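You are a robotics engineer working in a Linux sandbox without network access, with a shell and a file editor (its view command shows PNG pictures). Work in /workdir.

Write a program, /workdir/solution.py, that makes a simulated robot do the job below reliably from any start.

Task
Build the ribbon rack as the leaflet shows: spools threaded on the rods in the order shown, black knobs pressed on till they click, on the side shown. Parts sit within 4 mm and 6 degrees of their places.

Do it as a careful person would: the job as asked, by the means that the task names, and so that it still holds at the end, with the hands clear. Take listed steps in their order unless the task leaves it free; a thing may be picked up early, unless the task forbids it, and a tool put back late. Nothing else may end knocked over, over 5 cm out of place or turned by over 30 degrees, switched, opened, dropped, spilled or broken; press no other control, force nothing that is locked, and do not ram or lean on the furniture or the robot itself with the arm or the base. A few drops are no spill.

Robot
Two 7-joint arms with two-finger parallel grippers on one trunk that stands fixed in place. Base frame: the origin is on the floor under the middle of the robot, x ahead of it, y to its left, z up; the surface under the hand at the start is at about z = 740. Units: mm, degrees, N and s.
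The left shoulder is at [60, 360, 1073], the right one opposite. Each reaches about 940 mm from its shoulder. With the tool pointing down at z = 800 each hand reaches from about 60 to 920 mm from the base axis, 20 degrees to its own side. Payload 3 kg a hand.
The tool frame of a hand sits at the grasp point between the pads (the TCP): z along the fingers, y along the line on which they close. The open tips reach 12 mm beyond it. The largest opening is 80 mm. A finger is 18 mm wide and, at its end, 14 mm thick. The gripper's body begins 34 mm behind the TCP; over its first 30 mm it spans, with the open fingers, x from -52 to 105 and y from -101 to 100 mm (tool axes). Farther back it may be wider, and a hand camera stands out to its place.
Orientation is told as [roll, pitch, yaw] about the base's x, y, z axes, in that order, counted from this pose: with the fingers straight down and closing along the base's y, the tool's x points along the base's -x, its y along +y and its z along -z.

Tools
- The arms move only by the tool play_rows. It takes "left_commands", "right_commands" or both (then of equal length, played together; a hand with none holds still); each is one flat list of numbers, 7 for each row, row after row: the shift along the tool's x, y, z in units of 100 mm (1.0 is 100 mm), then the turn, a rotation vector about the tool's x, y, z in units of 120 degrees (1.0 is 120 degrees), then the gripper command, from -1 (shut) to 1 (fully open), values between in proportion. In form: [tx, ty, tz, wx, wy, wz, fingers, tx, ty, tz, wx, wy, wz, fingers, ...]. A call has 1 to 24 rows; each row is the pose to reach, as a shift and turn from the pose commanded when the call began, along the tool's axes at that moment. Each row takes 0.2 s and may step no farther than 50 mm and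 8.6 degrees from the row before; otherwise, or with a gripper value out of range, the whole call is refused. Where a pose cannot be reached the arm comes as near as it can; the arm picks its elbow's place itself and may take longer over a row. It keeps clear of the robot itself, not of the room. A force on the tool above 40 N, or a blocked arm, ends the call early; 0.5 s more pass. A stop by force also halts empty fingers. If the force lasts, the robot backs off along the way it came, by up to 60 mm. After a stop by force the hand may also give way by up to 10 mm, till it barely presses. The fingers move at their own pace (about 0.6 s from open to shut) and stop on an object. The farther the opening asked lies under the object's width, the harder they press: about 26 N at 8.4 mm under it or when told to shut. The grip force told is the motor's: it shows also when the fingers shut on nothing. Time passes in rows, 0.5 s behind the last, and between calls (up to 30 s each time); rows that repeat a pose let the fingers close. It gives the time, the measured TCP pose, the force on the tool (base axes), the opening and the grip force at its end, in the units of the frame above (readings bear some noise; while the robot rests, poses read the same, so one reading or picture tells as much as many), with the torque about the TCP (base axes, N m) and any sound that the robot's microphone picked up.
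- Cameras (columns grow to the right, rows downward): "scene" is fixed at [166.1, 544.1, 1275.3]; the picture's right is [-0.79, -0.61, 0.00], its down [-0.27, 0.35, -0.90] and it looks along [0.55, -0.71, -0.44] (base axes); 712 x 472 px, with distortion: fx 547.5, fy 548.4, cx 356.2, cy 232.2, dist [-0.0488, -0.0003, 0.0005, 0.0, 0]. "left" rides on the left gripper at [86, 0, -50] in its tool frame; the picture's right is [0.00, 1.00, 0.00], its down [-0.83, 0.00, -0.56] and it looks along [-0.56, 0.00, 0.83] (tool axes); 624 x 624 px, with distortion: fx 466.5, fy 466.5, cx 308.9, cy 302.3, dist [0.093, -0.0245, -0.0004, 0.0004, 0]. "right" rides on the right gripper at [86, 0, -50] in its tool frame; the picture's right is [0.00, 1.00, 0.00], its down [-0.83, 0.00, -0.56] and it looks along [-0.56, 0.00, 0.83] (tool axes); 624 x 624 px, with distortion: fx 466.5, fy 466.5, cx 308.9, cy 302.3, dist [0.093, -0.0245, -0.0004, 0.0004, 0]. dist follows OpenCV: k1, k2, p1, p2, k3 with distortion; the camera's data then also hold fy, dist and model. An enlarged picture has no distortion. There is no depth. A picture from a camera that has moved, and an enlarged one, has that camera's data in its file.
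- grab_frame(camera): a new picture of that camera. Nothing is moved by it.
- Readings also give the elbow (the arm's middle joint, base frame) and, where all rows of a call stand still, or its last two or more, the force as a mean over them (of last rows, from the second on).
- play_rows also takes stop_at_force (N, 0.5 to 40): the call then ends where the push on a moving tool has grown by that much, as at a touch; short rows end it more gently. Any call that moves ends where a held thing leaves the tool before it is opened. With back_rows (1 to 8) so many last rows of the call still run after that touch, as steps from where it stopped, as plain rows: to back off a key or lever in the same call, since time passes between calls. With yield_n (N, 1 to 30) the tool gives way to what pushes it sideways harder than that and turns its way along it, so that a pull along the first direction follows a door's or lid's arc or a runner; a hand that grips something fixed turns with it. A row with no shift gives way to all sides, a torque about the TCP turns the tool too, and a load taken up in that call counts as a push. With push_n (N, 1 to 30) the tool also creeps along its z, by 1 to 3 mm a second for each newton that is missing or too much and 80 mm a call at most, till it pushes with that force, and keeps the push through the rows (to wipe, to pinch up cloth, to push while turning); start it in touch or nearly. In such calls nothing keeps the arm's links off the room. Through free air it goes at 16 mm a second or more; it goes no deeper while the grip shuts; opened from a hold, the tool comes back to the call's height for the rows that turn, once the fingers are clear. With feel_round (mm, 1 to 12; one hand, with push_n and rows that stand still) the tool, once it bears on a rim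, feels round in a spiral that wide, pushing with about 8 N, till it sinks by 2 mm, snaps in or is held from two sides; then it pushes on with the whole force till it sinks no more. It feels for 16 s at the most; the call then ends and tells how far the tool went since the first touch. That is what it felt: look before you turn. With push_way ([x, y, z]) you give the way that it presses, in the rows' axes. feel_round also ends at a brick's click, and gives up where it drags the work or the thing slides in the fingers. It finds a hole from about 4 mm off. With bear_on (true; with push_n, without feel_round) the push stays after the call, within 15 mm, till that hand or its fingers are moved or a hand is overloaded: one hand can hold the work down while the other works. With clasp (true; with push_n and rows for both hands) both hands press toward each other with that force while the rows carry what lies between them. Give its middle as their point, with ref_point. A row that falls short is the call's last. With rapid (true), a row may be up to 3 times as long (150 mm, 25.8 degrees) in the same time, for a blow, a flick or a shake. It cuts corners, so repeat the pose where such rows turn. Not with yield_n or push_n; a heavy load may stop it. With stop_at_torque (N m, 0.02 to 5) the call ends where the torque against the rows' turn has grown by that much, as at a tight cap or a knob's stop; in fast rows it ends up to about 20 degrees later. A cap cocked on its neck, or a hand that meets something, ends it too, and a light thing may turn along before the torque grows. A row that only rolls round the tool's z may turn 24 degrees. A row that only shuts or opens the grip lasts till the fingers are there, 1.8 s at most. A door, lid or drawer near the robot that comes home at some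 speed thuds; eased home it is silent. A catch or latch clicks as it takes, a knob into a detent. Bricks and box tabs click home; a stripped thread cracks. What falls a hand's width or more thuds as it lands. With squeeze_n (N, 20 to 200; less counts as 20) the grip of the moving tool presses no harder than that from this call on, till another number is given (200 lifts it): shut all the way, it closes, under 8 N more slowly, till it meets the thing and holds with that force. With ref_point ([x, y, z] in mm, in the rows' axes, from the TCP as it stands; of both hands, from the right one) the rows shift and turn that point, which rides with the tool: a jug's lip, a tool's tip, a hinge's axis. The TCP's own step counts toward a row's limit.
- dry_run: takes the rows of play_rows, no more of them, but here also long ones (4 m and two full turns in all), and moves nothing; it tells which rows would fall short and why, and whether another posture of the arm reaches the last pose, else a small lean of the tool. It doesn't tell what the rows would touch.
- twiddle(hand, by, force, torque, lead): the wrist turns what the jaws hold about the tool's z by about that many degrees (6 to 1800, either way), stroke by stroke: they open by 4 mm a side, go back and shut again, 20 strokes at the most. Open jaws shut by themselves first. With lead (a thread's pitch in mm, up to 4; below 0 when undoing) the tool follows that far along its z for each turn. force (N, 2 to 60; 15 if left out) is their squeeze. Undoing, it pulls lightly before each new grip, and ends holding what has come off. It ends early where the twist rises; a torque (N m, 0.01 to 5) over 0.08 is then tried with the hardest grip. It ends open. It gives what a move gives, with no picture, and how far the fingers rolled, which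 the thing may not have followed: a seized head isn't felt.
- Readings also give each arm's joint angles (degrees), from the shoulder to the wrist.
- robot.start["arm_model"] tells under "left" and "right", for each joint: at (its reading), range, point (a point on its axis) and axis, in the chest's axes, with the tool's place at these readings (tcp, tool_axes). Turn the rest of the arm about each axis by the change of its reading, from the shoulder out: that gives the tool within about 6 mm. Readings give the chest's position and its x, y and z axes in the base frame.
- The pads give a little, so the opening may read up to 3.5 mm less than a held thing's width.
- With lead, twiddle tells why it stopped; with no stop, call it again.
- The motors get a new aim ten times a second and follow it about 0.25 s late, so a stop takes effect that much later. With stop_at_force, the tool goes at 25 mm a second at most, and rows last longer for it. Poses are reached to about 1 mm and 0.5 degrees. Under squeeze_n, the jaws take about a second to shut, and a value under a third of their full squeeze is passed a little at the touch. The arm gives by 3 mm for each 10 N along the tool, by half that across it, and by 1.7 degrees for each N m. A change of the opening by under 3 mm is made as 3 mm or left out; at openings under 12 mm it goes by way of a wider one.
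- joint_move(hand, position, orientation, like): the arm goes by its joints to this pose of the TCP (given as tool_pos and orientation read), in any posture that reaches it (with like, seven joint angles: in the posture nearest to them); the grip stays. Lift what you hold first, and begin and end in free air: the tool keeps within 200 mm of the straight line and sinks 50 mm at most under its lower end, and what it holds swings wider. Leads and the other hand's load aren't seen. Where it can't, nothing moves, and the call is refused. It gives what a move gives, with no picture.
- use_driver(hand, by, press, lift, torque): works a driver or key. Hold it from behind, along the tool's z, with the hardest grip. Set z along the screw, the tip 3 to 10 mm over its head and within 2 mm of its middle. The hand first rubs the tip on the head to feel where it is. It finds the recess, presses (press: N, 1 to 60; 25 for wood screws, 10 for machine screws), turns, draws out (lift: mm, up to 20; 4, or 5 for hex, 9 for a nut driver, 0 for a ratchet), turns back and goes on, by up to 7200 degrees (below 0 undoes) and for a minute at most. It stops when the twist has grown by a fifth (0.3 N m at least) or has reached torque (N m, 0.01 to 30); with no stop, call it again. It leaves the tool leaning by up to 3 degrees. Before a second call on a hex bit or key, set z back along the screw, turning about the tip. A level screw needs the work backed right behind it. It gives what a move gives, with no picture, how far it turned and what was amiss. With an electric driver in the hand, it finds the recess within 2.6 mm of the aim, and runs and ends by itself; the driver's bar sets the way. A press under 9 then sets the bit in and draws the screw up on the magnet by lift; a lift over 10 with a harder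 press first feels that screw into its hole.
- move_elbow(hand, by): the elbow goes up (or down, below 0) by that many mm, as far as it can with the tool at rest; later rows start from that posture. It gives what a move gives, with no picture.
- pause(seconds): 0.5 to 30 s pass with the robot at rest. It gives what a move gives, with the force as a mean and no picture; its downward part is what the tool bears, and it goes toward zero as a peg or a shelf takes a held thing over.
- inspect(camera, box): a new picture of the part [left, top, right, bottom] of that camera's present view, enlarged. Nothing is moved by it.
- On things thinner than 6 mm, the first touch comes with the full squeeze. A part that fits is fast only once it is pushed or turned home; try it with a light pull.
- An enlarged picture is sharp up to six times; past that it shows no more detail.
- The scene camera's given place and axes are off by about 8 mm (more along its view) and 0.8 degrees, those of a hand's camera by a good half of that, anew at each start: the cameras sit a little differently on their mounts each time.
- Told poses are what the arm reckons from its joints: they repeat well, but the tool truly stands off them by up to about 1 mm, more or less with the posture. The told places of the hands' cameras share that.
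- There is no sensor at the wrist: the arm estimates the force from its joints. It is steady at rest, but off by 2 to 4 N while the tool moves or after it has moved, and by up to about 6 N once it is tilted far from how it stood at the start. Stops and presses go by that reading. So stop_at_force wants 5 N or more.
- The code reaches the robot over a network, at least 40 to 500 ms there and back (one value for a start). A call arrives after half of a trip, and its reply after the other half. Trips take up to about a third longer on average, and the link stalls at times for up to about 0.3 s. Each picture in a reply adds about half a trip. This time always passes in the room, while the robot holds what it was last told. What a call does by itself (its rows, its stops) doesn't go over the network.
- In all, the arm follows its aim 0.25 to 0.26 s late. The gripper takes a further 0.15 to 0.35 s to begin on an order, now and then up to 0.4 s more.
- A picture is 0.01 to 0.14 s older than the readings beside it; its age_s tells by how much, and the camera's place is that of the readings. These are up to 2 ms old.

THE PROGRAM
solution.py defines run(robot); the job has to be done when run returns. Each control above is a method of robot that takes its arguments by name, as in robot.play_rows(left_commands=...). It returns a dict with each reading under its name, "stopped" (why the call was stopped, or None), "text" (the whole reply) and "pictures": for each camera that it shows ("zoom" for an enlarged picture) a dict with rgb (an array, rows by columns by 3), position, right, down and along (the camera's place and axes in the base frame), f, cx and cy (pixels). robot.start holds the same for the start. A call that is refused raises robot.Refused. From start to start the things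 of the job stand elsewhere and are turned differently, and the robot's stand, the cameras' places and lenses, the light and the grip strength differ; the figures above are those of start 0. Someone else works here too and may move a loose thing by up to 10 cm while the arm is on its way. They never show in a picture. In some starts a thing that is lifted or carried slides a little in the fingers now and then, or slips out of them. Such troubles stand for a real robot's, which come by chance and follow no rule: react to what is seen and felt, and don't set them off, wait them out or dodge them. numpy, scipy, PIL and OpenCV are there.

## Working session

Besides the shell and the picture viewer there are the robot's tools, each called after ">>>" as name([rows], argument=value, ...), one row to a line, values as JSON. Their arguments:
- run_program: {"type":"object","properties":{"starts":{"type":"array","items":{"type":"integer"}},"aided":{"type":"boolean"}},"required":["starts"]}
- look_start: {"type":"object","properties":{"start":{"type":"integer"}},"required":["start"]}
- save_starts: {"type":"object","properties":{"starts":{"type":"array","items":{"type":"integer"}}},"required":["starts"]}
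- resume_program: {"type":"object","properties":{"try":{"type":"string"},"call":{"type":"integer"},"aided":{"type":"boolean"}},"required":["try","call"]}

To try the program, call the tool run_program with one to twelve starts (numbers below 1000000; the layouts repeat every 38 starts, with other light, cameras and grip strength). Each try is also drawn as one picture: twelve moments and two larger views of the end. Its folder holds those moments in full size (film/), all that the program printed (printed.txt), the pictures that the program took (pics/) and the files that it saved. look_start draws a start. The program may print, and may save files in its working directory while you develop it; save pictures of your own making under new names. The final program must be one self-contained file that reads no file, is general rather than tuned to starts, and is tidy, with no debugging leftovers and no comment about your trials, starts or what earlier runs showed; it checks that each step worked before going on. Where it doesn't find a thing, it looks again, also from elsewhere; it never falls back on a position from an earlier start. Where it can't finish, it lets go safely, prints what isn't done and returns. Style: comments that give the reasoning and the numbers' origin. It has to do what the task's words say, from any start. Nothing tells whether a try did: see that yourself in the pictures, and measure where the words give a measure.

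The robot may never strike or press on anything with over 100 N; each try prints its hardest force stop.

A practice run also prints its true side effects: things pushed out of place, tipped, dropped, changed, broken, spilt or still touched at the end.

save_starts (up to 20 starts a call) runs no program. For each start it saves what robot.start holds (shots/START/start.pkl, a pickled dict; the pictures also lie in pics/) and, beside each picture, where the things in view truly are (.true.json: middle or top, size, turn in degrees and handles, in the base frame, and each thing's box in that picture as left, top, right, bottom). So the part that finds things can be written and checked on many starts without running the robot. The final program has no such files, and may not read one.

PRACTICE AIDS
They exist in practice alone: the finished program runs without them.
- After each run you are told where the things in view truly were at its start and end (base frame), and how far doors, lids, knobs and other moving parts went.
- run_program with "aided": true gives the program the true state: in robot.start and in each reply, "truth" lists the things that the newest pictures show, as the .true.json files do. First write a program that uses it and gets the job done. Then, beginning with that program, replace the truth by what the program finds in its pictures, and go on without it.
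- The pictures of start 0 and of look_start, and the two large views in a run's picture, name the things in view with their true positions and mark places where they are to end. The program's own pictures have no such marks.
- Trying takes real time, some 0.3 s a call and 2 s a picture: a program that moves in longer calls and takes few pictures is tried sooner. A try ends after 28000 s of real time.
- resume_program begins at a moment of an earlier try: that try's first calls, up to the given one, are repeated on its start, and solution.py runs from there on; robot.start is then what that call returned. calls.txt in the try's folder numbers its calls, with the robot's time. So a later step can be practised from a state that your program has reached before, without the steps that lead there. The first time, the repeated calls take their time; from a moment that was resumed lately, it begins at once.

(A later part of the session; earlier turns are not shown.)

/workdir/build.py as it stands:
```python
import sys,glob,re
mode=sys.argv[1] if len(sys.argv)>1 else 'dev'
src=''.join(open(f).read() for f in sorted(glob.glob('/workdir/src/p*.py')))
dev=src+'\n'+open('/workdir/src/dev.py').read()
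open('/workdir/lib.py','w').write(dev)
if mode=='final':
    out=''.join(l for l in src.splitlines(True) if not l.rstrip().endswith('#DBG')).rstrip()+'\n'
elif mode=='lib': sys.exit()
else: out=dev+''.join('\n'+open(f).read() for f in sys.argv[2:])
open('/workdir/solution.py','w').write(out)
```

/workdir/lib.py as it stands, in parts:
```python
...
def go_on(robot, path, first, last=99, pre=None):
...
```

```bash
cd /workdir && cat src/p2_kit.py src/dev.py x14.py x11.py t11.py
```

```text
# --------------------------------------------------------------------------
# The kit and the room.  All sizes were measured in enlarged pictures.
# --------------------------------------------------------------------------

BENCH_Z, MAT_Z = 740.0, 749.0
# The mat's frame: its origin lies on the mat midway between the sides' stands,
# x points to the back wall, y to the left.
MAT_X, MAT_Y = (-236.0, 104.0), (-377.5, 379.5)
BENCH_FRONT = -285.0
STANDS = (138.0, -138.0)                       # y of the stands that hold the sides
HOLDERS = ((-180.0, 110.0), (-180.0, -110.0))  # the blocks in which the rods stand

# The base's frame, which is the rack's: x toward the tall end, y to the left.
SLOT_Y, SLOT_FLOOR, BASE_TOP = 62.25, 4.0, 18.0
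# A side's upper outline as (x, height over its foot).  The rail seats are 13 wide
# and 8 deep; the rods' notches are U-shaped and widen at the mouth.
SIDE_OUTLINE = [(-90, 45), (-82.5, 45), (-82.5, 37), (-69.5, 37), (-69.5, 45), (-62, 45),
                (-49, 66), (-41, 66), (-37.5, 61), (-37.5, 49), (-34.5, 44), (-25.5, 44),
                (-22.5, 49), (-22.5, 61), (-19, 66), (-8, 70), (9, 111), (19, 111),
                (22.5, 106), (22.5, 94), (25.5, 89), (34.5, 89), (37.5, 94), (37.5, 106),
                (41, 111), (51, 113), (62, 125), (69.5, 125), (69.5, 117), (82.5, 117),
                (82.5, 125), (90, 125)]
# A rail's outline, with the notches that go over the sides.
RAIL_OUTLINE = [(-80, 0), (-68.5, 0), (-68.5, 6), (-55.5, 6), (-55.5, 0), (55.5, 0), (55.5, 6),
                (68.5, 6), (68.5, 0), (80, 0), (80, 20), (-80, 20)]
# The leaflet's order, from the rod's wooden head to the black knob.
SPOOL_ORDER = {'upper': ('blue', 'purple', 'pink', 'white', 'black'),
               'lower': ('red', 'orange', 'yellow', 'green', 'teal')}

# Turned parts as (radius, z).  A knob is shaped like the rod's own head; z runs from
# its closed end to the flange with the socket.
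KNOB_PROFILE = [(0, 0), (9, 0), (12, 2.5), (12, 12.5), (7, 14.5), (7, 28.5), (11, 30.5),
                (11, 32), (0, 32)]
ROD_PROFILE = KNOB_PROFILE[:-1] + [(5, 32), (5, 144.5), (3.5, 146), (0, 146)]
KNOB_LENGTH, ROD_LENGTH = 32.0, 146.0
LOADED_LENGTH = 167.0          # knob home: the two necks then lie as far apart as the slots
SPOOL_RADIUS, SPOOL_HEIGHT = 28.0, 20.0
SPOOL_PLAY = LOADED_LENGTH - 2 * KNOB_LENGTH - 5 * SPOOL_HEIGHT
SPOOL_RINGS = (6.1, 11.1, 22.8, 28.0)   # hole, card, coloured label, card

# The parts' places in the rack's frame.  A rail sinks into a seat by its own notch's 6 mm,
# and a rod's knob goes to the right, which is -y.
SIDE_PLACES = {'right': shift(0, -SLOT_Y, SLOT_FLOOR), 'left': shift(0, SLOT_Y, SLOT_FLOOR)}
RAIL_PLACES = {which: flat_pose(x, 0, SLOT_FLOOR + seat - 6, 90)
               for which, x, seat in (('rear', 76, 117), ('front', -76, 37))}
ROD_PLACES = {which: shift(x, LOADED_LENGTH / 2, SLOT_FLOOR + height) @ turn('x', 90)
              for which, x, height in (('upper', 30, 95), ('lower', -30, 50))}
KNOB_PLACE = shift(z=LOADED_LENGTH) @ turn('x', 180)      # in its rod's frame


def side_slab(x0, x1, *tops):
    """A convex piece of a side between x0 and x1 under the given upper corners."""
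    return [(x, y, z) for x, z in ((x0, 0), (x1, 0), *tops) for y in (-6, 6)]


def heap(*outline):
    """A crumpled cloth beside the mat: low at its hem, higher within."""
    middle = np.mean(outline, 0)
    return [(*(middle + (corner - middle) * size), z) for corner in outline
            for size, z in ((1, -20), (1, 8), (0.75, 35))]


SOLIDS = {kind: [Solid(corners) for corners in pieces] for kind, pieces in {
    'base': [box((-102, 102), (-85, 85), (0, BASE_TOP))],
    'side': [side_slab(-90, -62, (-90, 45), (-62, 45)),
             side_slab(-62, -8, (-62, 45), (-49, 66), (-8, 70)),
             side_slab(-8, 51, (-8, 70), (9, 111), (51, 113)),
             side_slab(51, 90, (51, 113), (62, 125), (90, 125))],
    'rail': [box((-80, 80), (-6, 6), (0, 20))],
    'spool': [lathe((SPOOL_RADIUS, -10), (SPOOL_RADIUS, 10))],
    'knob': [lathe(*KNOB_PROFILE[1:5]), lathe(*KNOB_PROFILE[4:6]), lathe(*KNOB_PROFILE[5:8])],
    'rod': [lathe(*ROD_PROFILE[1:5]), lathe(*ROD_PROFILE[4:6]), lathe(*ROD_PROFILE[5:8]),
            lathe(*ROD_PROFILE[8:11])],
    'loaded rod': [lathe((12, 0), (12, LOADED_LENGTH)),
                   lathe((SPOOL_RADIUS, 32), (SPOOL_RADIUS, 135))],
    'stand': [box((-99, 99), (-17.3, 17.3), (0, 12))],
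    'holder': [box((-24, 24), (-24, 24), (0, 9))],
    'mat': [box(MAT_X, MAT_Y, (-30, 0))],
    'bench': [box((-900, 300), (-900, 900), (-60, BENCH_Z - MAT_Z))],
    'room': [box((102, 300), (-475, 475), (76, 106)),                    # the leaflet's ledge
             [(x, y, z) for x, z in ((121, 100), (193, 390), (300, 390), (300, 100))
              for y in (-475, 475)],                                     # leaflets
             box((195, 300), (-600, 600), (-60, 900)),                   # back wall
             box((0, 300), (-600, 600), (515, 900)),                     # shelf with its lamp
             box((-340, 300), (-900, -565), (-60, 1200)),                # cabinet
             box((-340, 300), (565, 900), (-60, 1200))],                 # left wall
    'unseen': [box((-260, 120), (-420, 420), (-60, 160))],
    'elbow room': [box((-110, 110), (-110, 110), (-110, 110))],
    'over the rack': [box((-125, 125), (-105, 105), (-900, 900))],
    'before the mat': [box((-900, -225), (-900, 900), (-900, 900))],
    'cloths': [heap((-105, 452), (-65, 402), (50, 422), (90, 490), (75, 560), (-40, 600)),
               heap((-95, -390), (-30, -387), (25, -397), (62, -415), (72, -450), (40, -570),
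                    (-230, -570), (-230, -440))],
}.items()}
# The mat as it is laid out at the start.
SOLIDS['layout'] = [Solid(solid.corners + (0, y, 0))
                    for solid in SOLIDS['side'] + SOLIDS['stand'] for y in STANDS]
BOARDS, SMALL_PARTS = ('side', 'rail'), ('spool', 'rail', 'knob')
SKINS = {kind: np.vstack([solid.skin(6) for solid in SOLIDS[kind]])
         for kind in ('base', 'side', 'loaded rod', *SMALL_PARTS)}


def middle_of(kind):
    corners = np.vstack([solid.corners for solid in SOLIDS[kind]])
    return (corners.min(0) + corners.max(0)) / 2


def resting(kind, point, yaw, roll=0):
    """The pose of a part that lies with its middle over the point; unrolled, a board stands."""
    pitch = 90 * (kind in ('knob', 'loaded rod'))
    T = turn('y', pitch) @ turn('x', roll) @ shift(*-middle_of(kind))
    return flat_pose(*point, yaw) @ raised(T, -carry(T, SKINS[kind])[:, 2].min())


class Thing:
    """Something whose shape is known, with its pose as last seen."""

    def __init__(self, kind, at, name=None):
        self.kind, self.name = kind, name or kind
        self.carrier = None      # the part that it is built on, or the arm that holds it
        self.place = at          # its pose on the carrier, or else in the room
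        self.witnesses = []      # the views that showed how it lies, if it lies askew
        self.haunts = {}         # the poses that it was taken from and is bound for

    @property
    def at(self):
        return self.carrier.at @ self.place if self.carrier else self.place

    @at.setter
    def at(self, T):
        self.place = inv(self.carrier.at) @ T if self.carrier else T

    def join(self, carrier):
        """From now on it moves with the carrier; with None it is loose again."""
        at = self.at
        self.carrier, self.witnesses = carrier, []
        self.at = at

    @property
    def solids(self):
        return SOLIDS[self.kind]

    @property
    def middle(self):
        return carry(self.at, middle_of(self.kind))

    @property
    def skin(self):
        return carry(self.at, SKINS[self.kind])

    def is_at(self, wanted, distance, angle):
        """Is it within so many mm and degrees of this pose, or of one that looks the same?"""
        T = inv(wanted) @ self.at
        x, z = angle_between(T[:3, 0], X_AXIS), angle_between(T[:3, 2], Z_AXIS)
        slant = {'side': max(x, z), 'rail': max(min(x, 180 - x), z),
                 'spool': min(z, 180 - z)}.get(self.kind, z)
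        middle = middle_of(self.kind)
        return np.linalg.norm(carry(T, middle) - middle) < distance and slant < angle


def clearance(points, radii, things, enough=40.0):
    """The smallest gap between some balls (radius 0 for points) and the things."""
    middle = (points.min(0) + points.max(0)) / 2
    spread = np.linalg.norm(points.max(0) - middle) + np.max(radii)
    gap = enough
    for thing in things:
        back, local = inv(thing.at), None
        centre = carry(back, middle)
        for solid in thing.solids:
            if (solid.normals @ centre + solid.offsets).max() - spread < gap:
                local = carry(back, points) if local is None else local
                gap = min(gap, (solid.distance(local) - radii).min())
    return gap


import pickle as _pk, os as _os, time as _time
np.set_printoptions(precision=2, suppress=True, linewidth=200)
_LOG = [None]
def log(*a):
    if _LOG[0] is None: _LOG[0] = open('log.txt', 'a', buffering=1) if 'runs' in _os.getcwd() else False
    print(*a, file=_LOG[0] or None)
def extras(r):
    ex = {k: v for k, v in r.items() if not k.startswith(('left_', 'right_', 'chest', 'left joints', 'right joints')) and k not in ('t', 'text', 'truth', 'pictures') and v is not None and not k.startswith('stopped in')}
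    if 'stopped' in ex: ex['stopped'] = ex['stopped'][:110]
    return ex or ''

def draw(view, matches, scale=1, crop=False):
    from PIL import Image, ImageDraw
    im = np.clip(view.image, 0, 255); im = (im / 255) ** 0.75 * 255
    im = Image.fromarray(im.astype(np.uint8)); im = im.resize((im.width * scale, im.height * scale), Image.BICUBIC); d = ImageDraw.Draw(im)
    allp = []
    for e in matches:
        if not len(e.points): continue
        ok = (e.weights > 0.5) & (np.abs(e.misses) < 1.5)
        for p, g in zip((e.pixels + 0.5) * scale, ok):
            d.rectangle([p[0] - .7, p[1] - .7, p[0] + .7, p[1] + .7], fill=(0, 255, 0) if g else (255, 0, 255))
        p = (e.pixels.mean(0) + .5) * scale; allp.append(e.pixels * scale)
        d.text(tuple(p), f'{e.thing.name[:6]} {e.support:.2f}', fill=(255, 255, 0), stroke_width=1, stroke_fill=(0, 0, 0), font_size=13)
    if crop and allp:
        P = np.vstack(allp); c = (P.min(0) + P.max(0)) / 2; h = (P.max(0) - P.min(0)).max() / 2 + 20
        im = im.crop((int(c[0] - h), int(c[1] - h), int(c[0] + h), int(c[1] + h)))
    return im

_N = [0]
def save_view(arm, reply):
    _N[0] += 1; _TRUTH[0] = reply.get('truth')
    c = dict(reply['pictures']['zoom']); c['rgb'] = cv2.imencode('.png', np.asarray(c['rgb']))[1]
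    c.update(tool=arm.tool, gap=arm.gap, side=arm.side, mount=arm.mount.copy(), truth=reply.get('truth'), call=_PRE[0] + getattr(arm.robot.robot, '_n', 0) - 1,
             reading={k: v for k, v in reply.items() if k not in ('pictures', 'truth')}, held=arm.held and (arm.held.kind, arm.held.name, arm.held.place), partner=(arm.partner.tool, arm.partner.gap))
    _pk.dump(c, open(f'v{_N[0]:03d}.pkl', 'wb'))
    d = untwist(arm.tool @ inv(arm.aim)); log(f'  view v{_N[0]:03d} call', c['call'], 'seen-aim', (arm.tool[:3, 3] - arm.aim[:3, 3]).round(2), d[3:].round(2))
class FakeArm:
    def __init__(s, side): s.mount = np.zeros(6); s.side = side; s.held = None
    hand = property(lambda s: hand_things(s.tool, s.gap))
def load_view(f, arms=None):
    c = _pk.load(open(f, 'rb')); c['rgb'] = cv2.imdecode(c['rgb'], 1)
    arm = FakeArm(c['side']) if arms is None else arms.setdefault(c['side'], FakeArm(c['side']))
    if arms is None: arm.mount = c['mount']
    arm.tool, arm.gap = c['tool'], c['gap']
    arm.partner = FakeArm('x'); arm.partner.tool, arm.partner.gap = c.get('partner', (shift(z=3000), 80))
    v = View(arm, c); v.raw = c
    return v

_PRE = [0]
def checkpoint(w, name):
    link = w.robot; n = w.ncalls = _PRE[0] + link.robot._n - 1
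    w.robot = None
    for a in w.arms: a.robot = None; a.reading = {k: v for k, v in a.reading.items() if k != 'pictures'}
    _pk.dump(_plain(w), open(f'state_{name}.pkl', 'wb'))
    w.robot = link
    for a in w.arms: a.robot = link
    log('CHECKPOINT', name, 'call', n, 't', max(a.reading['t'] for a in w.arms), 'clock', round(_time.time() - _T0))
_T0 = _time.time()
def _plain(w):
    import io
    class P(_pk.Pickler):
        def persistent_id(s, o):
            return o.__name__ if isinstance(o, type) and o.__name__ in globals() and o.__module__ == __name__ else None
    b = io.BytesIO(); P(b).dump(w.__dict__); return b.getvalue()
def restore(cls, robot, path, pre=None):
    import io
    class U(_pk.Unpickler):
        def persistent_load(s, n): return globals()[n]
    w = cls.__new__(cls); w.__dict__.update(U(io.BytesIO(_pk.load(open(path, 'rb')))).load()); w.robot = robot = robot and Link(robot)
    _PRE[0] = pre or getattr(w, 'ncalls', 0)
    for a in w.arms:
        a.robot = robot
        if not hasattr(a, 'aim'): a.aim = a.tool
    return w
_TRUTH = [None]
def truth_of(arm, word):
    return [(t['name'][-9:], t['centre'], t['yaw'], t['tilt']) for t in _TRUTH[0] or [] if any(x in t['name'] for x in word.split())]
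def go_on(robot, path, first, last=99, pre=None):
    w = restore(Builder, robot, path, pre)
    w.sides_in_order = lambda: w._order
    steps = w.steps(); del w.sides_in_order
    for k, (name, step, args) in enumerate(steps, 1):
        if first < k <= last:
            w.persist(step, *args); checkpoint(w, k)
    return w
import json
def run(robot):
    c = json.load(open('/workdir/runs/056_start133/pics/026_zoom.json'))
    T = pose(Rotation.from_matrix(np.c_[c['right'], c['down'], c['along']]).as_matrix(), c['position']) @ inv(CAMERA)
    r = robot.joint_move(hand='right', position=T[:3, 3].tolist(), orientation=roll_pitch_yaw(T))
    def look(): robot.inspect(camera='right', box=[380, 0, 540, 160])
    look()
    R = Rotation.from_euler('xyz', r['left_orientation'], degrees=True).as_matrix() @ FINGERS_DOWN[:3, :3]
    def down(d, g=-1, **k):
        r = robot.play_rows(left_commands=(list(R.T @ [0, 0, -d / 100]) + [0, 0, 0, g]) * 2, **k)
        print(r['t'], r['left_tool_pos'], r['left_force'], r['left_finger_gap'], r.get('heard'), r['stopped']); look()
    down(28); down(5); down(2); down(1.5); down(1.5); down(0, -0.22); down(-30, -0.22)
    r = robot.pause(seconds=4); look()
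def run(robot):
    w = go_on(robot, '/workdir/runs/051_start13/state_13.pkl', 13, 14, 275)
import sys, time, pickle; from lib import *
import lib
lib.log = lambda *a: None
for state, sign in (('050_start16/state_18', -1), ('050_start19/state_18', 1), ('050_start19/state_18', -1)):
    w = restore(Builder, None, f'runs/{state}.pkl')
    for a in w.arms: a.reading[a.side + '_joint angles'] = a.parked.tolist()
    part = [p for p in w.parts if p.kind == 'spool' and not p.carrier][0]
    w.parts = [p for p in w.parts if p is part or p.carrier or p.kind not in SMALL_PARTS]
    for x, y in ((50, 187), (64, 184), (72, 190), (78, 184), (40, 184)):
        part.at = resting('spool', carry(w.mat.at, (x, sign * y, 0)), 0); t0 = time.time()
        c = w.best_grip(part, lambda a, g: 0)
        print(state, x, sign * y, round(c.cost, 1), c.arm and (c.arm.side, untwist(c.grip.tool).round(), (c.at @ c.grip.tool)[:3, 1:3].T.round(2).tolist()), round(time.time() - t0), flush=True)
```

```bash
cd /workdir && grep -h CHECKPOINT runs/050_start19/log.txt | head -4; grep -h CHECKPOINT runs/055_start115/log.txt | head -4; grep -h CHECKPOINT runs/051_start13/log.txt | sed -n 12,16p; sed -n 285,335p src/p7_handling.py; cat src/p3_arm.py
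```

```text
CHECKPOINT 0 call 27 t 49.3 clock 180
CHECKPOINT 1 call 70 t 188.8 clock 701
CHECKPOINT 2 call 98 t 238.3 clock 788
CHECKPOINT 3 call 124 t 284.2 clock 858
CHECKPOINT 0 call 27 t 47.7 clock 176
CHECKPOINT 1 call 73 t 182.3 clock 612
CHECKPOINT 2 call 97 t 224.8 clock 727
CHECKPOINT 3 call 123 t 276.1 clock 848
CHECKPOINT 11 call 242 t 447.2 clock 859
CHECKPOINT 12 call 268 t 499.2 clock 944
CHECKPOINT 13 call 275 t 516.0 clock 975
            for joints in giver.choices(tool, giver.joints, 2) if tool[2, 2] < 0.2 else ():
                own = cost + giver.awkwardness(joints)
                if (own > best.cost or self.gap_at(giver, joints, things) < 15
                        or giver.follow(joints, tool @ shift(z=-HOVER)) is None):
                    continue
                for grip, like in grips:
                    station = self.station(taker, part, at @ like, grip, 0,
                                           hand_things(tool, giver.gap), joints)
                    total = station and own + grip.cost + station.cost + placing(taker, grip)
                    if station and total < best.cost:
                        posture, best = joints, Choice(total, part, like, taker, grip, station)
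        return posture, best

    def free_places(self, part, keep_out=()):
        """Where the part could lie on the mat, as (cost, pose), roomy places first."""
        around, places = self.above_ground(part) + [*keep_out], []
        # One hand cannot turn a board over, so it stays the way up that it is or was taken.
        up = -inv(part.place)[:3, 2] if part.carrier in self.arms else part.at[2, :3]
        roll = 90 * round(heading(up[:0:-1]) / 90) if part.kind in BOARDS else 0
        yaws = {'spool': [0], 'rail': range(0, 360, 30)}.get(part.kind, range(0, 360, 45))
        for x, y in itertools.product(range(-190, 60, 26), range(-338, 339, 26)):
            p = carry(self.mat.at, (x, y, 0))
            for yaw in yaws if clearance(p[None] + [0, 0, 10], 0, around) > 25 else ():
                at = resting(part.kind, p, yaw, roll)
                points = carry(at, SKINS[part.kind][::3])
                gap = clearance(points, 0, around, 60)
                outermost = points[[*points[:, :2].argmin(0), *points[:, :2].argmax(0)]]
                if gap > 10 and all(self.level_at(point) == MAT_Z for point in outermost):
                    places.append((4 * (1 - gap / 60) + np.linalg.norm(p - part.middle) / 300, at))
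        return sorted(places, key=lambda place: place[0])


# --------------------------------------------------------------------------
# Picking up and putting down
# --------------------------------------------------------------------------

TOUCH = 10.0        # N; well over what the arm's force reading errs by while it moves
TRIES = 8


class Handling(Grasping):
    """Carries parts without losing track of how they lie in the fingers."""

    def approach(self, choice):
        """Bring the opened fingers before the part."""
        arm, opening = choice.arm, choice.grip.opening
        choice.part.at = choice.at
        if arm.gap > opening + 3:
            arm.set_fingers(opening)
        self.failed.append(choice.at @ choice.grip.tool)      # till the way there has worked
        self.travel(arm, choice.station.back)
# --------------------------------------------------------------------------
# An arm: its shape, its postures and its moves
# --------------------------------------------------------------------------

# The links with all joints at zero, as arm_model gives them: shoulder to elbow,
# elbow to wrist, wrist to TCP.  The joints turn about z, y, z, y, z, y, z.
UPPER_ARM = np.array([82.5, 0, 316])
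FOREARM = np.array([-82.5, 0, 384])
WRIST_TO_TCP = np.array([-88.0, 0, 207])
STRETCHED = 27.0      # the elbow's reading at which the arm is straight and loses a direction

# The hand in the tool's frame, from the robot's description and pictures of the hand.
SOLIDS['finger'] = [
    Solid(box((-9, 9), (0, 14), (-7, 12))),
    Solid(np.vstack([box((-9, 9), (4, 14), (-7,)), box((-11, 11), (4, 26), (-24, -34))]))]
FINGER_SKIN = np.vstack([solid.skin(4) for solid in SOLIDS['finger']])
SOLIDS['hand'] = [Solid(corners) for corners in (
    np.vstack([box((-21, 21), (-101, 101), (-34,)), box((-32, 32), (-103, 103), (-80, -126))]),
    box((-52, -20), (-19, 19), (-41, -84)),
    [(x, y, z) for x, z in ((106, -50), (92, -44), (73, -62), (86, -84), (108, -70), (25, -104),
                            (25, -86)) for y in (-18, 18)])]
HAND_SKIN = np.vstack([solid.skin(8) for solid in SOLIDS['hand']])
# The camera in the tool's frame: x to the picture's right, y down, z along its view.
CAMERA = shift(86, 0, -50) @ turn('y', -34.2) @ turn('z', 90)
OPEN = 80.0
HAND_BALLS = 5
TRUNK_FRONT = 130.0


def finger_skin(gap):
    right = FINGER_SKIN + [0, gap / 2, 0]
    return np.vstack([right, right * [1, -1, 1]])


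def hand_things(tool, gap):
    """The two fingers and the hand's body."""
    return ([Thing('finger', tool @ turn('z', half) @ shift(y=gap / 2)) for half in (0, 180)]
            + [Thing('hand', tool)])


def hand_clearance(tool, gap, things):
    return min(clearance(carry(tool, skin), 0, things) for skin in (finger_skin(gap), HAND_SKIN))


class Link:
    """Passes calls on to the robot and keeps the sounds that come with any reply."""

    def __init__(self, robot):
        self.robot, self.start, self.Refused = robot, robot.start, robot.Refused
        self.heard = []

    def call(self, name, **arguments):
        reply = getattr(self.robot, name)(**arguments)
        if reply.get('heard'):
            self.heard.append(str(reply['heard']))
        return reply


class Arm:
    def __init__(self, robot, side):
        self.robot, self.side = robot, side
        model = robot.start['arm_model'][side]
        self.shoulder = np.add(robot.start['chest position'], model['point'][0])
        self.limits = np.array(model['range'])
        sign = np.sign(model['axis'][0][2])      # the left arm's z joints count the other way
        self.signs = np.array([sign, 1, sign, 1, sign, 1, sign])
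        self.note(robot.start)
        self.asked_gap = OPEN
        self.partner = None          # the other arm
        self.held = None             # the thing in the fingers
        self.held_gap = 0.0          # the opening when the fingers had shut on it
        self.grip = None             # the grip by which it was taken
        self.mount = np.zeros(6)     # how the camera truly sits against its told place
        self.offsets = []            # the TCP as pictures tell it, less the TCP as moves tell it
        self.outward = np.sign(self.shoulder[1])
        self.parked = self.posture_over(300 * self.outward)

    # ---- readings

    def note(self, reading, aim=None):
        """Rows count from the last aim; where that was not reached, from the hand's own pose."""
        self.reading = reading
        R = Rotation.from_euler('xyz', reading[self.side + '_orientation'], degrees=True)
        self.tool = pose(R.as_matrix(), reading[self.side + '_tool_pos']) @ FINGERS_DOWN
        short = reading['stopped'] or any('out of reach' in key for key in reading)
        self.aim = self.tool if aim is None or short else aim

    @property
    def joints(self):
        return np.array(self.reading[self.side + '_joint angles'])

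    @property
    def gap(self):
        return self.reading[self.side + '_finger_gap']

    @property
    def at(self):
        return self.tool

    @property
    def hand(self):
        return hand_things(self.tool, self.gap)

    @property
    def present_grip(self):
        """The grip as it is after any sliding, and as it will be let go."""
        return replace(self.grip, tool=inv(self.held.place)).for_letting_go

    @property
    def caution(self):
        """Margins are planned twice as wide as needed, so that a part once taken can be placed."""
        return 0.5 if self.held else 1.0

    @property
    def squeezes(self):
        """The fingers press with about 20 N at least, unless they are at the opening asked."""
        return self.reading[self.side + '_grasp_force'] > 6

    @property
    def has_dropped(self):
        """The fingers shut further, or go slack, when what they held has gone."""
        return self.held is not None and (self.gap < self.held_gap - 5 or not self.squeezes)

    def check_grip(self):
        if self.has_dropped or self.held and 'left the tool' in str(self.reading['stopped']):
            raise Trouble(f'the {self.held.name} has slipped out of the {self.side} hand')

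    # ---- kinematics

    def links(self, joints):
        """The tool's pose, and each joint's frame and a point on its axis."""
        frames, R = [], np.eye(3)
        for i, angle in enumerate(np.radians(joints * self.signs)):
            R = R @ axis_rotation(1 if i % 2 else 2, angle)
            frames.append(R)
        elbow = self.shoulder + frames[2] @ UPPER_ARM
        wrist = elbow + frames[3] @ FOREARM
        tcp = wrist + frames[5] @ WRIST_TO_TCP
        return pose(R, tcp), frames, np.array([self.shoulder] * 3 + [elbow, wrist, wrist, tcp])

    def balls(self, joints):
        """Balls (centres, radii) that cover the arm and, last, the hand."""
        tool, frames, points = self.links(joints)
        elbow, wrist = points[3], points[4]
        # The forearm's last third is a plate on the wrist's inner side, and a handle stands
        # off the flange.
        plate = [(0, -y * self.outward, z, radius) for y, z, radius in (
            (20, -180, 62), (65, -120, 52), (75, -60, 52), (75, 0, 55), (0, 0, 60))]
        parts = [(elbow, frames[3], [(0, 0, 0, 80), (-82, 0, 60, 65), (-82, 0, 140, 62)]),
                 (wrist, frames[4], plate),
                 (tool[:3, 3], tool[:3, :3], [(0, 0, -140, 50), (0, 0, -180, 50), (0, 0, -220, 54),
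                                              (0, 0, -245, 50), (0, -65, -135, 32)]),
                 (tool[:3, 3], tool[:3, :3], [(0, -60, -80, 65), (0, 60, -80, 65), (0, 0, -80, 65),
                                              (80, 0, -70, 40), (0, 0, -10, 65)])]
        centres = np.vstack([p + np.array(balls)[:, :3] @ R.T for p, R, balls in parts])
        return centres, np.concatenate([np.array(balls)[:, 3] for _, _, balls in parts])

    def within_limits(self, joints):
        return ((joints > self.limits[:, 0] + 4 * self.caution).all(-1)
                & (joints < self.limits[:, 1] - 4 * self.caution).all(-1)
                & (joints[..., 3] > STRETCHED + 11 * self.caution))

    def awkwardness(self, joints):
        """Low for an upright elbow, far from the joints' ends and from singular postures."""
        def short(value, wanted):
            return np.clip(1 - value / wanted, 0, None) ** 2
        room = np.minimum(joints - self.limits[:, 0], self.limits[:, 1] - joints)
        return (4 * short(room, 25).sum(-1) + 4 * short(joints[..., 3] - STRETCHED, 35)
                + 4 * short(np.abs(joints[..., 5]), 30)
                + (joints[..., 2] / 70) ** 2 + (joints[..., 4] / 160) ** 2)

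    def postures(self, tool):
        """All postures that reach the pose, the least awkward first.

        With the last joint fixed the wrist's place is known, which gives the elbow's bend;
        the other joints follow in closed form, in two ways each for wrist and shoulder.
        """
        q7 = np.radians(np.arange(*self.limits[6], 1.5)) * self.signs[6]
        R6 = tool[:3, :3] @ axis_rotation(2, -q7)
        reach = tool[:3, 3] - R6 @ WRIST_TO_TCP - self.shoulder
        upper, fore = np.linalg.norm(UPPER_ARM), np.linalg.norm(FOREARM)
        straight = np.radians(angle_between(UPPER_ARM, FOREARM))
        with np.errstate(invalid='ignore'):
            cosine = ((reach ** 2).sum(1) - upper ** 2 - fore ** 2) / (2 * upper * fore)
            q4 = straight + np.arccos(cosine)
            in4 = axis_rotation(1, -q4) @ UPPER_ARM + FOREARM
            in6 = np.einsum('nji,nj->ni', R6, reach)
            first = np.arcsin(-in6[:, 1] / in4[:, 0])
        found = []
        for q5, flip in itertools.product((first, np.pi - first), (1, -1)):
            q6 = np.arctan2(in4[:, 0] * np.cos(q5), in4[:, 2]) - np.arctan2(in6[:, 0], in6[:, 2])
            R3 = R6 @ axis_rotation(1, -q6) @ axis_rotation(2, -q5) @ axis_rotation(1, -q4)
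            q1 = np.arctan2(flip * R3[:, 1, 2], flip * R3[:, 0, 2])
            q2 = flip * np.arccos(np.clip(R3[:, 2, 2], -1, 1))
            q3 = np.arctan2(flip * R3[:, 2, 1], -flip * R3[:, 2, 0])
            found.append(np.c_[wrap(np.degrees(np.c_[q1, q2, q3, q4, q5, q6])), np.degrees(q7)])
        found = np.vstack(found) * self.signs
        found = found[self.within_limits(found)]
        return found[np.argsort(self.awkwardness(found))]

    def posture_over(self, y):
        """A resting posture: the hand at this y, drawn back above the bench's front edge."""
        return self.postures(hand_pose((450, y, 1030), 0))[0]

    def choices(self, tool, near, count=5):
        """A few postures for the pose that differ well, easy ones near the given one first."""
        found = self.postures(tool)
        found = found[np.argsort(self.awkwardness(found) + (((found - near) / 150) ** 2).sum(1))]
        for _ in range(count):
            if len(found):
                yield found[0]
                found = found[np.abs(found - found[0]).max(1) > 20]

    def follow(self, joints, goal):
        """The posture in which straight rows from these joints arrive, or None.

        The robot's own solver moves the joints about as little as it can, and so does this.
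        """
        for _ in range(40):
            tool, frames, points = self.links(joints)
            error = untwist(inv(tool) @ goal)
            size = max(np.linalg.norm(error[:3]) / 30, np.linalg.norm(error[3:]) / 8)
            if size < 0.005:
                return joints if self.within_limits(joints) else None
            axes = np.array([R[:, 1 if i % 2 else 2] for i, R in enumerate(frames)])
            axes *= self.signs[:, None]
            rates = np.c_[np.radians(np.cross(axes, tool[:3, 3] - points)) @ tool[:3, :3],
                          axes @ tool[:3, :3]]
            step = np.linalg.lstsq(rates.T, error / max(size, 1), rcond=None)[0]
            joints = joints + step / max(np.abs(step).max() / 10, 1)
        return None

    # ---- moves

    def rows(self, poses, **options):
        """One call that leads through the poses.  Returns why it stopped early, or None."""
        ways = np.array([untwist(inv(self.aim) @ T) for T in poses]) / np.repeat([100, 120], 3)
        rows = np.c_[ways, np.full(len(ways), 2 * self.asked_gap / OPEN - 1)]
        commands = {self.side + '_commands': rows.ravel().tolist()}
        self.note(self.robot.call('play_rows', **commands, **options), poses[-1])
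        log('  rows', self.side, self.tool[:3, 3].round(1), 'err', untwist(inv(poses[-1]) @ self.tool).round(1), 'F', np.array(self.reading[self.side + '_force']), 'gap', self.gap, self.joints.round().astype(int), options or '', extras(self.reading))  #DBG
        self.check_grip()
        return self.reading['stopped']

    def play(self, goal, step=45.0, turn_step=8.0, rest=0, **options):
        """Straight rows to a pose, and so many that rest there.  Returns as rows does."""
        while True:
            start, before = self.aim, self.tool
            length, angle = np.linalg.norm(untwist(inv(start) @ goal).reshape(2, 3), axis=1)
            count = int(max(length / step, angle / turn_step)) + 1
            poses = [blend(start, goal, k / count) for k in range(1, min(count, 24 - rest) + 1)]
            stopped = self.rows(poses + poses[-1:] * rest, **options)
            if stopped or len(poses) == count:
                return stopped
            if np.abs(untwist(inv(before) @ self.tool)).max() < 1:
                return 'out of reach'

    def glide(self, goal, **options):
        """A straight move that is meant to touch nothing."""
        stopped = self.play(goal, **options)
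        if stopped or np.linalg.norm(self.tool[:3, 3] - goal[:3, 3]) > 5:
            raise Trouble(f'the {self.side} hand did not get through: {stopped or "out of reach"}')

    def set_fingers(self, gap):
        """Only the fingers move; such a row lasts till they are there."""
        self.asked_gap = float(np.clip(gap, 0, OPEN))
        row = [0.0] * 6 + [2 * self.asked_gap / OPEN - 1]
        self.note(self.robot.call('play_rows', **{self.side + '_commands': row}), self.aim)
        log('  fingers', self.side, gap, '->', self.gap, 'grip', self.reading[self.side + '_grasp_force'], 'F', np.array(self.reading[self.side + '_force']), extras(self.reading))  #DBG

    def wait(self, seconds):
        self.note(self.robot.call('pause', seconds=seconds), self.aim)

    def look(self):
        """A picture from the hand's camera; an enlarged one is free of distortion."""
        reply = self.robot.call('inspect', camera=self.side, box=[0, 0, 624, 624])
        picture = reply['pictures']['zoom']
        # The camera's told pose is finer than the tool's, but stands off it by a fixed bit.
        axes = Rotation.from_matrix(np.c_[picture['right'], picture['down'], picture['along']])
        seen = pose(axes.as_matrix(), picture['position']) @ inv(CAMERA)
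        self.offsets.append(seen[:3, 3] - self.reading[self.side + '_tool_pos'])
        self.tool = shift(*-np.median(self.offsets, 0)) @ seen
        save_view(self, reply)  #DBG
        return View(self, picture)

    def swing(self, joints):
        """A move by the joints to a posture.  Tells whether the robot took it on."""
        tool = self.links(joints)[0]
        try:
            self.note(self.robot.call(
                'joint_move', hand=self.side, position=tool[:3, 3].tolist(),
                orientation=roll_pitch_yaw(tool), like=joints.tolist()), tool)
        except self.robot.Refused:
            log('  swing REFUSED', self.side, joints.round())  #DBG
            return False
        log('  swing', self.side, self.tool[:3, 3].round(1), 'err', untwist(inv(tool) @ self.tool).round(1), 'gap', self.gap, self.joints.round().astype(int), 'dq', np.abs(self.joints - joints).max().round(1), 't', self.reading['t'], extras(self.reading))  #DBG
        self.check_grip()
        if self.reading['stopped']:
            raise Trouble(f'the {self.side} arm was stopped: {self.reading["stopped"]}')
        return True
```

```bash
cd /workdir && cat > x15.py <<'E'
def run(robot):
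    w = go_on(robot, '/workdir/runs/050_start19/state_0.pkl', 0, 1, 27)
E
python build.py dev x15.py
```

```text
(no output)
```

>>> resume_program(try="050_start19", call=27, aided=true)

```text
start 19: the program ran to its end; ended at 216 s after 73 calls; force stops 0; side effects: none; picture: runs/063_start19/film.png
truly, at the start (base frame, mm): ribbon rack base middle [770.0, 60.0, 758.0], turned -90.0 degrees; notched rack side middle [795.0, 198.0, 811.0], turned -90.0 degrees; cross rail middle [800.0, 250.0, 759.0], turned -2.0 degrees; ribbon rod middle [615.0, 170.0, 822.0], turned -90.0 degrees; small red ribbon spool middle [762.0, -198.0, 759.0], turned -90.0 degrees; small orange ribbon spool middle [586.0, 301.0, 759.0], turned 26.0 degrees; small yellow ribbon spool middle [646.0, -161.0, 759.0], turned 10.0 degrees; small green ribbon spool middle [543.0, 212.0, 756.0], turned 98.0 degrees; small teal ribbon spool middle [856.0, -198.0, 759.0], turned -90.0 degrees; notched rack side middle [795.0, -78.0, 811.0], turned -90.0 degrees; cross rail middle [800.0, -130.0, 759.0], turned 2.0 degrees; ribbon rod middle [615.0, -50.0, 822.0], turned -90.0 degrees; small blue ribbon spool middle [821.0, 312.0, 759.0], turned -61.0 degrees; small purple ribbon spool middle [647.0, -263.0, 759.0], turned 111.0 degrees; small pink ribbon spool middle [720.0, 400.0, 759.0], turned -90.0 degrees; small white ribbon spool middle [861.0, -286.0, 759.0], turned -177.0 degrees
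truly, at the end (base frame, mm): ribbon rack base middle [770.0, 60.0, 758.0], turned -90.0 degrees; notched rack side middle [795.0, 198.0, 811.0], turned -90.0 degrees; cross rail middle [800.0, 250.0, 759.0], turned -2.0 degrees; ribbon rod middle [615.0, 170.0, 822.0], turned -90.0 degrees; small red ribbon spool middle [762.0, -198.0, 759.0], turned -90.0 degrees; small orange ribbon spool middle [586.0, 301.0, 759.0], turned 26.0 degrees; small yellow ribbon spool middle [646.0, -161.0, 759.0], turned 10.0 degrees; small green ribbon spool middle [543.0, 212.0, 756.0], turned 98.0 degrees; small teal ribbon spool middle [856.0, -198.0, 759.0], turned -90.0 degrees; notched rack side middle [795.0, -78.0, 811.0], turned -90.0 degrees; cross rail middle [800.0, -130.0, 759.0], turned 2.0 degrees; ribbon rod middle [615.0, -50.0, 822.0], turned -90.0 degrees; small blue ribbon spool middle [821.0, 312.0, 759.0], turned -61.0 degrees; small purple ribbon spool middle [647.0, -263.0, 759.0], turned 111.0 degrees; small pink ribbon spool middle [720.0, 400.0, 759.0], turned -90.0 degrees; small white ribbon spool middle [861.0, -286.0, 759.0], turned -177.0 degrees
```

```bash
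cd /workdir && grep -v '^  view\|confirm' runs/063_start19/log.txt | cut -c1-200 | head -90
```

```text
pick knob left cost 5.7 [  0.   6.   8.  69. -69.  69.] 40 tool z [ 0.14  0.22 -0.97] t 29.4
  swing right [ 588.8 -296.2 1001.8] err [ 0.3 -0.1  0.4 -0.2 -0.   0.1] gap 80.1 [  6   5   0 122   4  59  13] dq 1.4 t 57.4 
  swing right [ 449.5 -360.4 1029.6] err [ 0.5 -0.6  0.4  0.1 -0.  -0.2] gap 80.1 [  0 -25   0 151   0  54   0] dq 1.0 t 59.5 
  fingers left 40 -> 39.9 grip 0.1 F [ 0.1 -0.6  0.8] 
  swing left [ 621.6  221.8 1006. ] err [-0.1 -0.1 -0.1 -0.   0.2  0.2] gap 39.9 [ 15  10   1 115  -7  58   3] dq 0.6 t 64.3 
  swing left [ 554.2 -148.7  899.4] err [-0.1 -0.2  0.3 -0.1 -0.1  0. ] gap 39.9 [ 49  42   0  82 -16  62  25] dq 0.9 t 66.4 
  swing left [ 554.3 -148.5  839.7] err [-0.1  0.1  0.1  0.  -0.2 -0. ] gap 39.9 [ 49  47  -1  82 -17  56  27] dq 1.0 t 67.8 
    ratio [1.1  1.13 0.64]
  rows left [ 558.5 -140.9  805.8] err [ 0.2 -0.   0.   0.  -0.2 -0. ] F [0.7 0.9 1.2] gap 39.9 [ 49  50  -1  83 -17  53  27] {'stop_at_force': 10.0} 
    ratio [1.1  1.13 0.65]
  rows left [ 563.3 -131.6  767.2] err [ 0.8 -0.5 -0.2  0.  -0.2 -0. ] F [1.1 0.5 0.5] gap 39.9 [ 48  54  -2  82 -18  49  27] {'stop_at_force': 10.0} 
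  fingers left 0.0 -> 22.8 grip 33.8 F [1.  0.2 0.1] 
  rows left [ 564.  -131.8  802. ] err [ 0.1 -0.3  0.1 -0.1  0.2  0.1] F [ 1.1 -1.1 -0.4] gap 22.8 [ 48  50  -1  83 -17  52  26]  
   hold knob support 0.89 moved [ 0.02 -0.39  0.23  0.02  0.52 -0.24]
pick knob right cost 2.0 [  0.   4.   7.  62. -62.  74.] 40 tool z [ 0.02 -0.17 -0.98] t 59.5
  swing left [ 533.6 -132.1  931.7] err [-0.1 -0.6  0.3 -0.  -0.   0.1] gap 22.8 [ 49  34   0  89 -16  62  26] dq 0.2 t 82.1 
  swing left [ 600.6  223.4 1014.9] err [ 0.8  0.6  0.1  0.  -0.1  0. ] gap 22.8 [ 17   6  -1 119  -8  58   4] dq 0.9 t 84.3 
  swing left [ 451.1  479.9 1029.9] err [-1.1 -0.3  0.1 -0.2  0.1 -0.1] gap 22.8 [-16 -21  -1 147  -1  54 -16] dq 0.7 t 87.0 
  fingers right 40 -> 39.9 grip 0.0 F [-0.9  0.   0.8] 
  swing right [ 572.  -161.3 1006. ] err [-0.4  0.4 -0.   0.1  0.2 -0. ] gap 39.9 [ 12   6  11 120  -8  58 -22] dq 7.1 t 91.1 
  swing right [560.7  97.  898.9] err [-0.5 -0.3  0.3  0.2  0.1 -0.1] gap 39.9 [ 39  37   6  90 -14  60 -44] dq 0.2 t 93.2 
  swing right [560.4  96.4 840. ] err [ 0.2  0.1 -0.7  0.2  0.   0.1] gap 39.9 [ 39  42   6  90 -15  55 -43] dq 0.3 t 94.4 
    ratio [0.31 0.8  0.54]
  rows right [563.5  90.4 804.8] err [ 0.2 -0.2  0.1  0.2 -0.  -0.1] F [-3.2  3.2  2.9] gap 39.9 [ 39  46   6  90 -16  51 -43] {'stop_at_force': 10.0} 
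  rows right [564.2  83.7 765.3] err [ 0.1  0.   0.1  0.2 -0.  -0.1] F [-0.5  0.6  3.1] gap 39.9 [ 38  49   5  90 -16  48 -43] {'stop_at_force': 10.0} 
  fingers right 0.0 -> 22.8 grip 34.3 F [-0.6  0.5  3.2] 
  rows right [563.7  83.4 800.3] err [ 0.3  0.5  0.2  0.1  0.1 -0.1] F [-0.4  2.2  0. ] gap 22.8 [ 38  45   6  92 -16  50 -43]  
   hold knob support 0.98 moved [-0.12  0.45  0.39 -0.01  0.52 -0.06]
  swing right [563.3  83.5 859.8] err [-0.  -0.4  0.1  0.  -0.1  0.2] gap 22.8 [ 37  39   7  92 -15  55 -44] dq 0.2 t 106.6 
  swing right [ 573.3 -167.4  988.4] err [ 0.1 -0.2  0.7  0.2 -0.1  0.2] gap 22.8 [ 20   7   2 122  -7  54 -22] dq 1.8 t 108.5 
  swing right [ 449.9 -360.1 1030.3] err [ 0.1 -0.3 -0.3 -0.1  0.1  0. ] gap 22.8 [ -1 -25   1 150   0  54   0] dq 0.6 t 110.5 
  swing left [611.9 398.1 802.7] err [ 0.1  0.5  0.1  0.1  0.  -0.2] gap 22.8 [ -8  27   4 126  -4  26  -2] dq 1.2 t 113.8 
   hold knob support 0.91 moved [ 0.05  0.01 -0.04 -0.    0.05 -0.03]
  rows left [611.7 398.2 778.4] err [ 0.3  0.4 -0.2  0.1  0.1 -0.2] F [0.6 0.8 0.2] gap 22.8 [ -8  31   3 126  -4  23  -1] {'stop_at_force': 10.0} 
  rows left [612.2 398.3 767.2] err [-0.2  0.7 -0.9  0.1  0.1 -0.2] F [0.2 0.4 1.2] gap 22.8 [ -8  32   3 125  -4  22  -1] {'stop_at_force': 10.0} 
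  fingers left 31 -> 30.8 grip 0.1 F [ 0.6  0.2 -0.4] 
  rows left [610.4 398.1 841.3] err [ 0.6  0.5 -0.1  0.1  0.1 -0.2] F [ 1.1  0.3 -1.4] gap 30.8 [ -8  22   4 127  -3  30  -2]  
  swing left [ 449.9  480.6 1030.2] err [ 0.1  0.4 -0.2  0.1  0.   0.2] gap 30.8 [-16 -21  -2 148  -1  54 -17] dq 1.4 t 125.4 
  swing right [ 544.4 -238.8 1064.4] err [-0.   0.2  0.2 -0.  -0.1 -0.3] gap 22.8 [ 16  -8  -4 129   9  59  31] dq 0.9 t 128.7 
  swing right [ 596.7  -81.1 1074.9] err [-1.1 -0.1  0.1 -0.  -0.1 -0.2] gap 22.8 [ 32   9  -9 107  16  63  63] dq 2.2 t 131.3 
  swing right [612.2   1.7 935.6] err [-0.  -0.3  0.4  0.1  0.1 -0.1] gap 22.8 [ 44  28 -16 102  29  52  81] dq 1.8 t 133.6 
  swing right [605.4  50.8 801. ] err [-0.2  0.  -0.4 -0.2  0.1  0.2] gap 22.8 [ 61  48 -28  97  44  41  98] dq 1.4 t 135.3 
   hold knob support 0.94 moved [ 0.03  0.02 -0.04  0.    0.01 -0.03]
  rows right [605.2  51.1 776.2] err [-0.  -0.1 -0.2 -0.   0.1  0.1] F [-0.2  0.8  2.9] gap 22.8 [ 60  50 -27  96  46  40  97] {'stop_at_force': 10.0} 
  rows right [605.2  51.3 765.3] err [ 0.4 -0.2 -1.2 -0.1  0.1  0.1] F [-1.   2.3  3.7] gap 22.8 [ 59  51 -26  95  46  39  96] {'stop_at_force': 10.0} 
  fingers right 31 -> 30.4 grip 0.1 F [-1.2  1.4  1.3] 
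  rows right [605.5  38.9 837.8] err [ 0.1 -0.1  0.3 -0.1  0.1  0.1] F [-1.4  1.3  0.9] gap 30.4 [ 62  42 -30 100  42  43  98]  
later green 0.3
later knob inf
aside knob 10 4.44
pick knob left cost 4.4 [  0.   4.   7.  62. -62.  74.] 40 tool z [ 0.    0.17 -0.98] t 125.4
  swing right [605.   39.2 898.1] err [ 0.  -0.3  0.2 -0.  -0.1  0. ] gap 30.4 [ 64  36 -33 101  37  48 102] dq 0.5 t 175.5 
  swing right [605.4 -75.  958.9] err [-0.2 -0.2 -0.5 -0.1 -0.  -0.1] gap 30.4 [ 47  20 -24 112  27  52  77] dq 0.4 t 177.1 
  swing right [ 576.5 -179.7 1020.6] err [-0.5 -0.3 -0.1 -0.1  0.3  0.2] gap 30.4 [ 29   4 -14 122  18  56  53] dq 1.5 t 178.8 
  swing right [ 520.6 -277.1 1033.9] err [ 0.2 -0.1  0.2  0.1 -0.1 -0.2] gap 30.4 [ 14 -11  -6 136   9  55  26] dq 0.3 t 180.7 
  swing right [ 449.8 -359.8 1030.3] err [ 0.2 -0.  -0.3 -0.3  0.  -0.1] gap 30.4 [ -1 -25   1 151   1  54  -1] dq 0.3 t 182.5 
  swing left [586.5 301.6 992.7] err [ 0.1 -0.4  0.   0.1  0.2  0.1] gap 30.8 [ -2   4  10 125  -8  54 -32] dq 6.9 t 184.8 
  swing left [605.7  38.8 899.4] err [ 0.8  0.4  0.  -0.2 -0.2 -0.1] gap 30.8 [ 26  29   8 103 -15  54 -48] dq 0.3 t 187.4 
  swing left [605.8  38.5 839. ] err [ 0.4  0.5  0.4 -0.2 -0.1 -0.1] gap 30.8 [ 26  35   7 103 -17  48 -46] dq 0.4 t 189.4 
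  fingers left 40 -> 39.9 grip 0.1 F [ 1.2 -0.8  0.6] 
  rows left [604.4  44.3 804.7] err [ 0.2 -0.5  0.1 -0.2 -0.1  0. ] F [ 1.2 -0.8  0.2] gap 39.9 [ 26  38   6 104 -18  44 -46] {'stop_at_force': 10.0} 
  rows left [604.7  51.7 765.6] err [ 0.3 -0.3 -0.1 -0.2 -0.1  0. ] F [-0.5 -0.4  0.2] gap 39.9 [ 26  42   5 103 -19  41 -45] {'stop_at_force': 10.0} 
  fingers left 0.0 -> 22.8 grip 33.8 F [-0.5 -0.4  0.2] 
  rows left [605.3  51.9 801. ] err [ 0.6  0.3 -0.5  0.1  0.2  0. ] F [ 0.5 -0.1  1.2] gap 22.8 [ 25  38   6 104 -18  44 -46]  
   hold knob support 0.96 moved [-0.6  -0.17  0.8   0.02  0.53 -0.06]
  swing left [574.6  51.6 930.9] err [ 0.1  0.1 -0.4 -0.2 -0.  -0.1] gap 22.8 [ 24  21   9 110 -15  55 -48] dq 0.4 t 203.0 
  swing left [661.  320.2 931.3] err [ 0.1  0.4  0.3 -0.1  0.1  0.4] gap 22.8 [  8  23  -5 106   2  60   2] dq 0.4 t 205.3 
  swing left [691.5 319.2 801.5] err [-0.4 -0.6  0.  -0.1 -0.2 -0.1] gap 22.8 [ 7 41 -4 99  4 50  1] dq 0.2 t 206.8 
   hold knob support 0.98 moved [-0.12  0.02  0.12  0.    0.1  -0.01]
  rows left [691.  319.4 777.5] err [ 0.2 -0.2 -0.2 -0.1  0.1 -0.1] F [0.6 0.6 0.8] gap 22.8 [ 7 43 -4 98  4 48  1] {'stop_at_force': 10.0} 
  rows left [691.6 319.7 765.8] err [-0.5 -0.1 -0.6 -0.2 -0.1 -0.1] F [-0.1  0.2  0.4] gap 22.8 [ 7 45 -4 98  4 47  1] {'stop_at_force': 10.0} 
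  fingers left 31 -> 30.8 grip 0.1 F [-0.1  0.1  0.4] 
  rows left [703.1 319.8 839. ] err [-0.   0.3  0.3 -0.2  0.  -0.1] F [ 1.1 -0.1 -0.4] gap 30.8 [ 7 38 -4 97  3 54  2]  
later yellow 0.0
later orange 0.4
CHECKPOINT 1 call 100 t 215.2 clock 253
```

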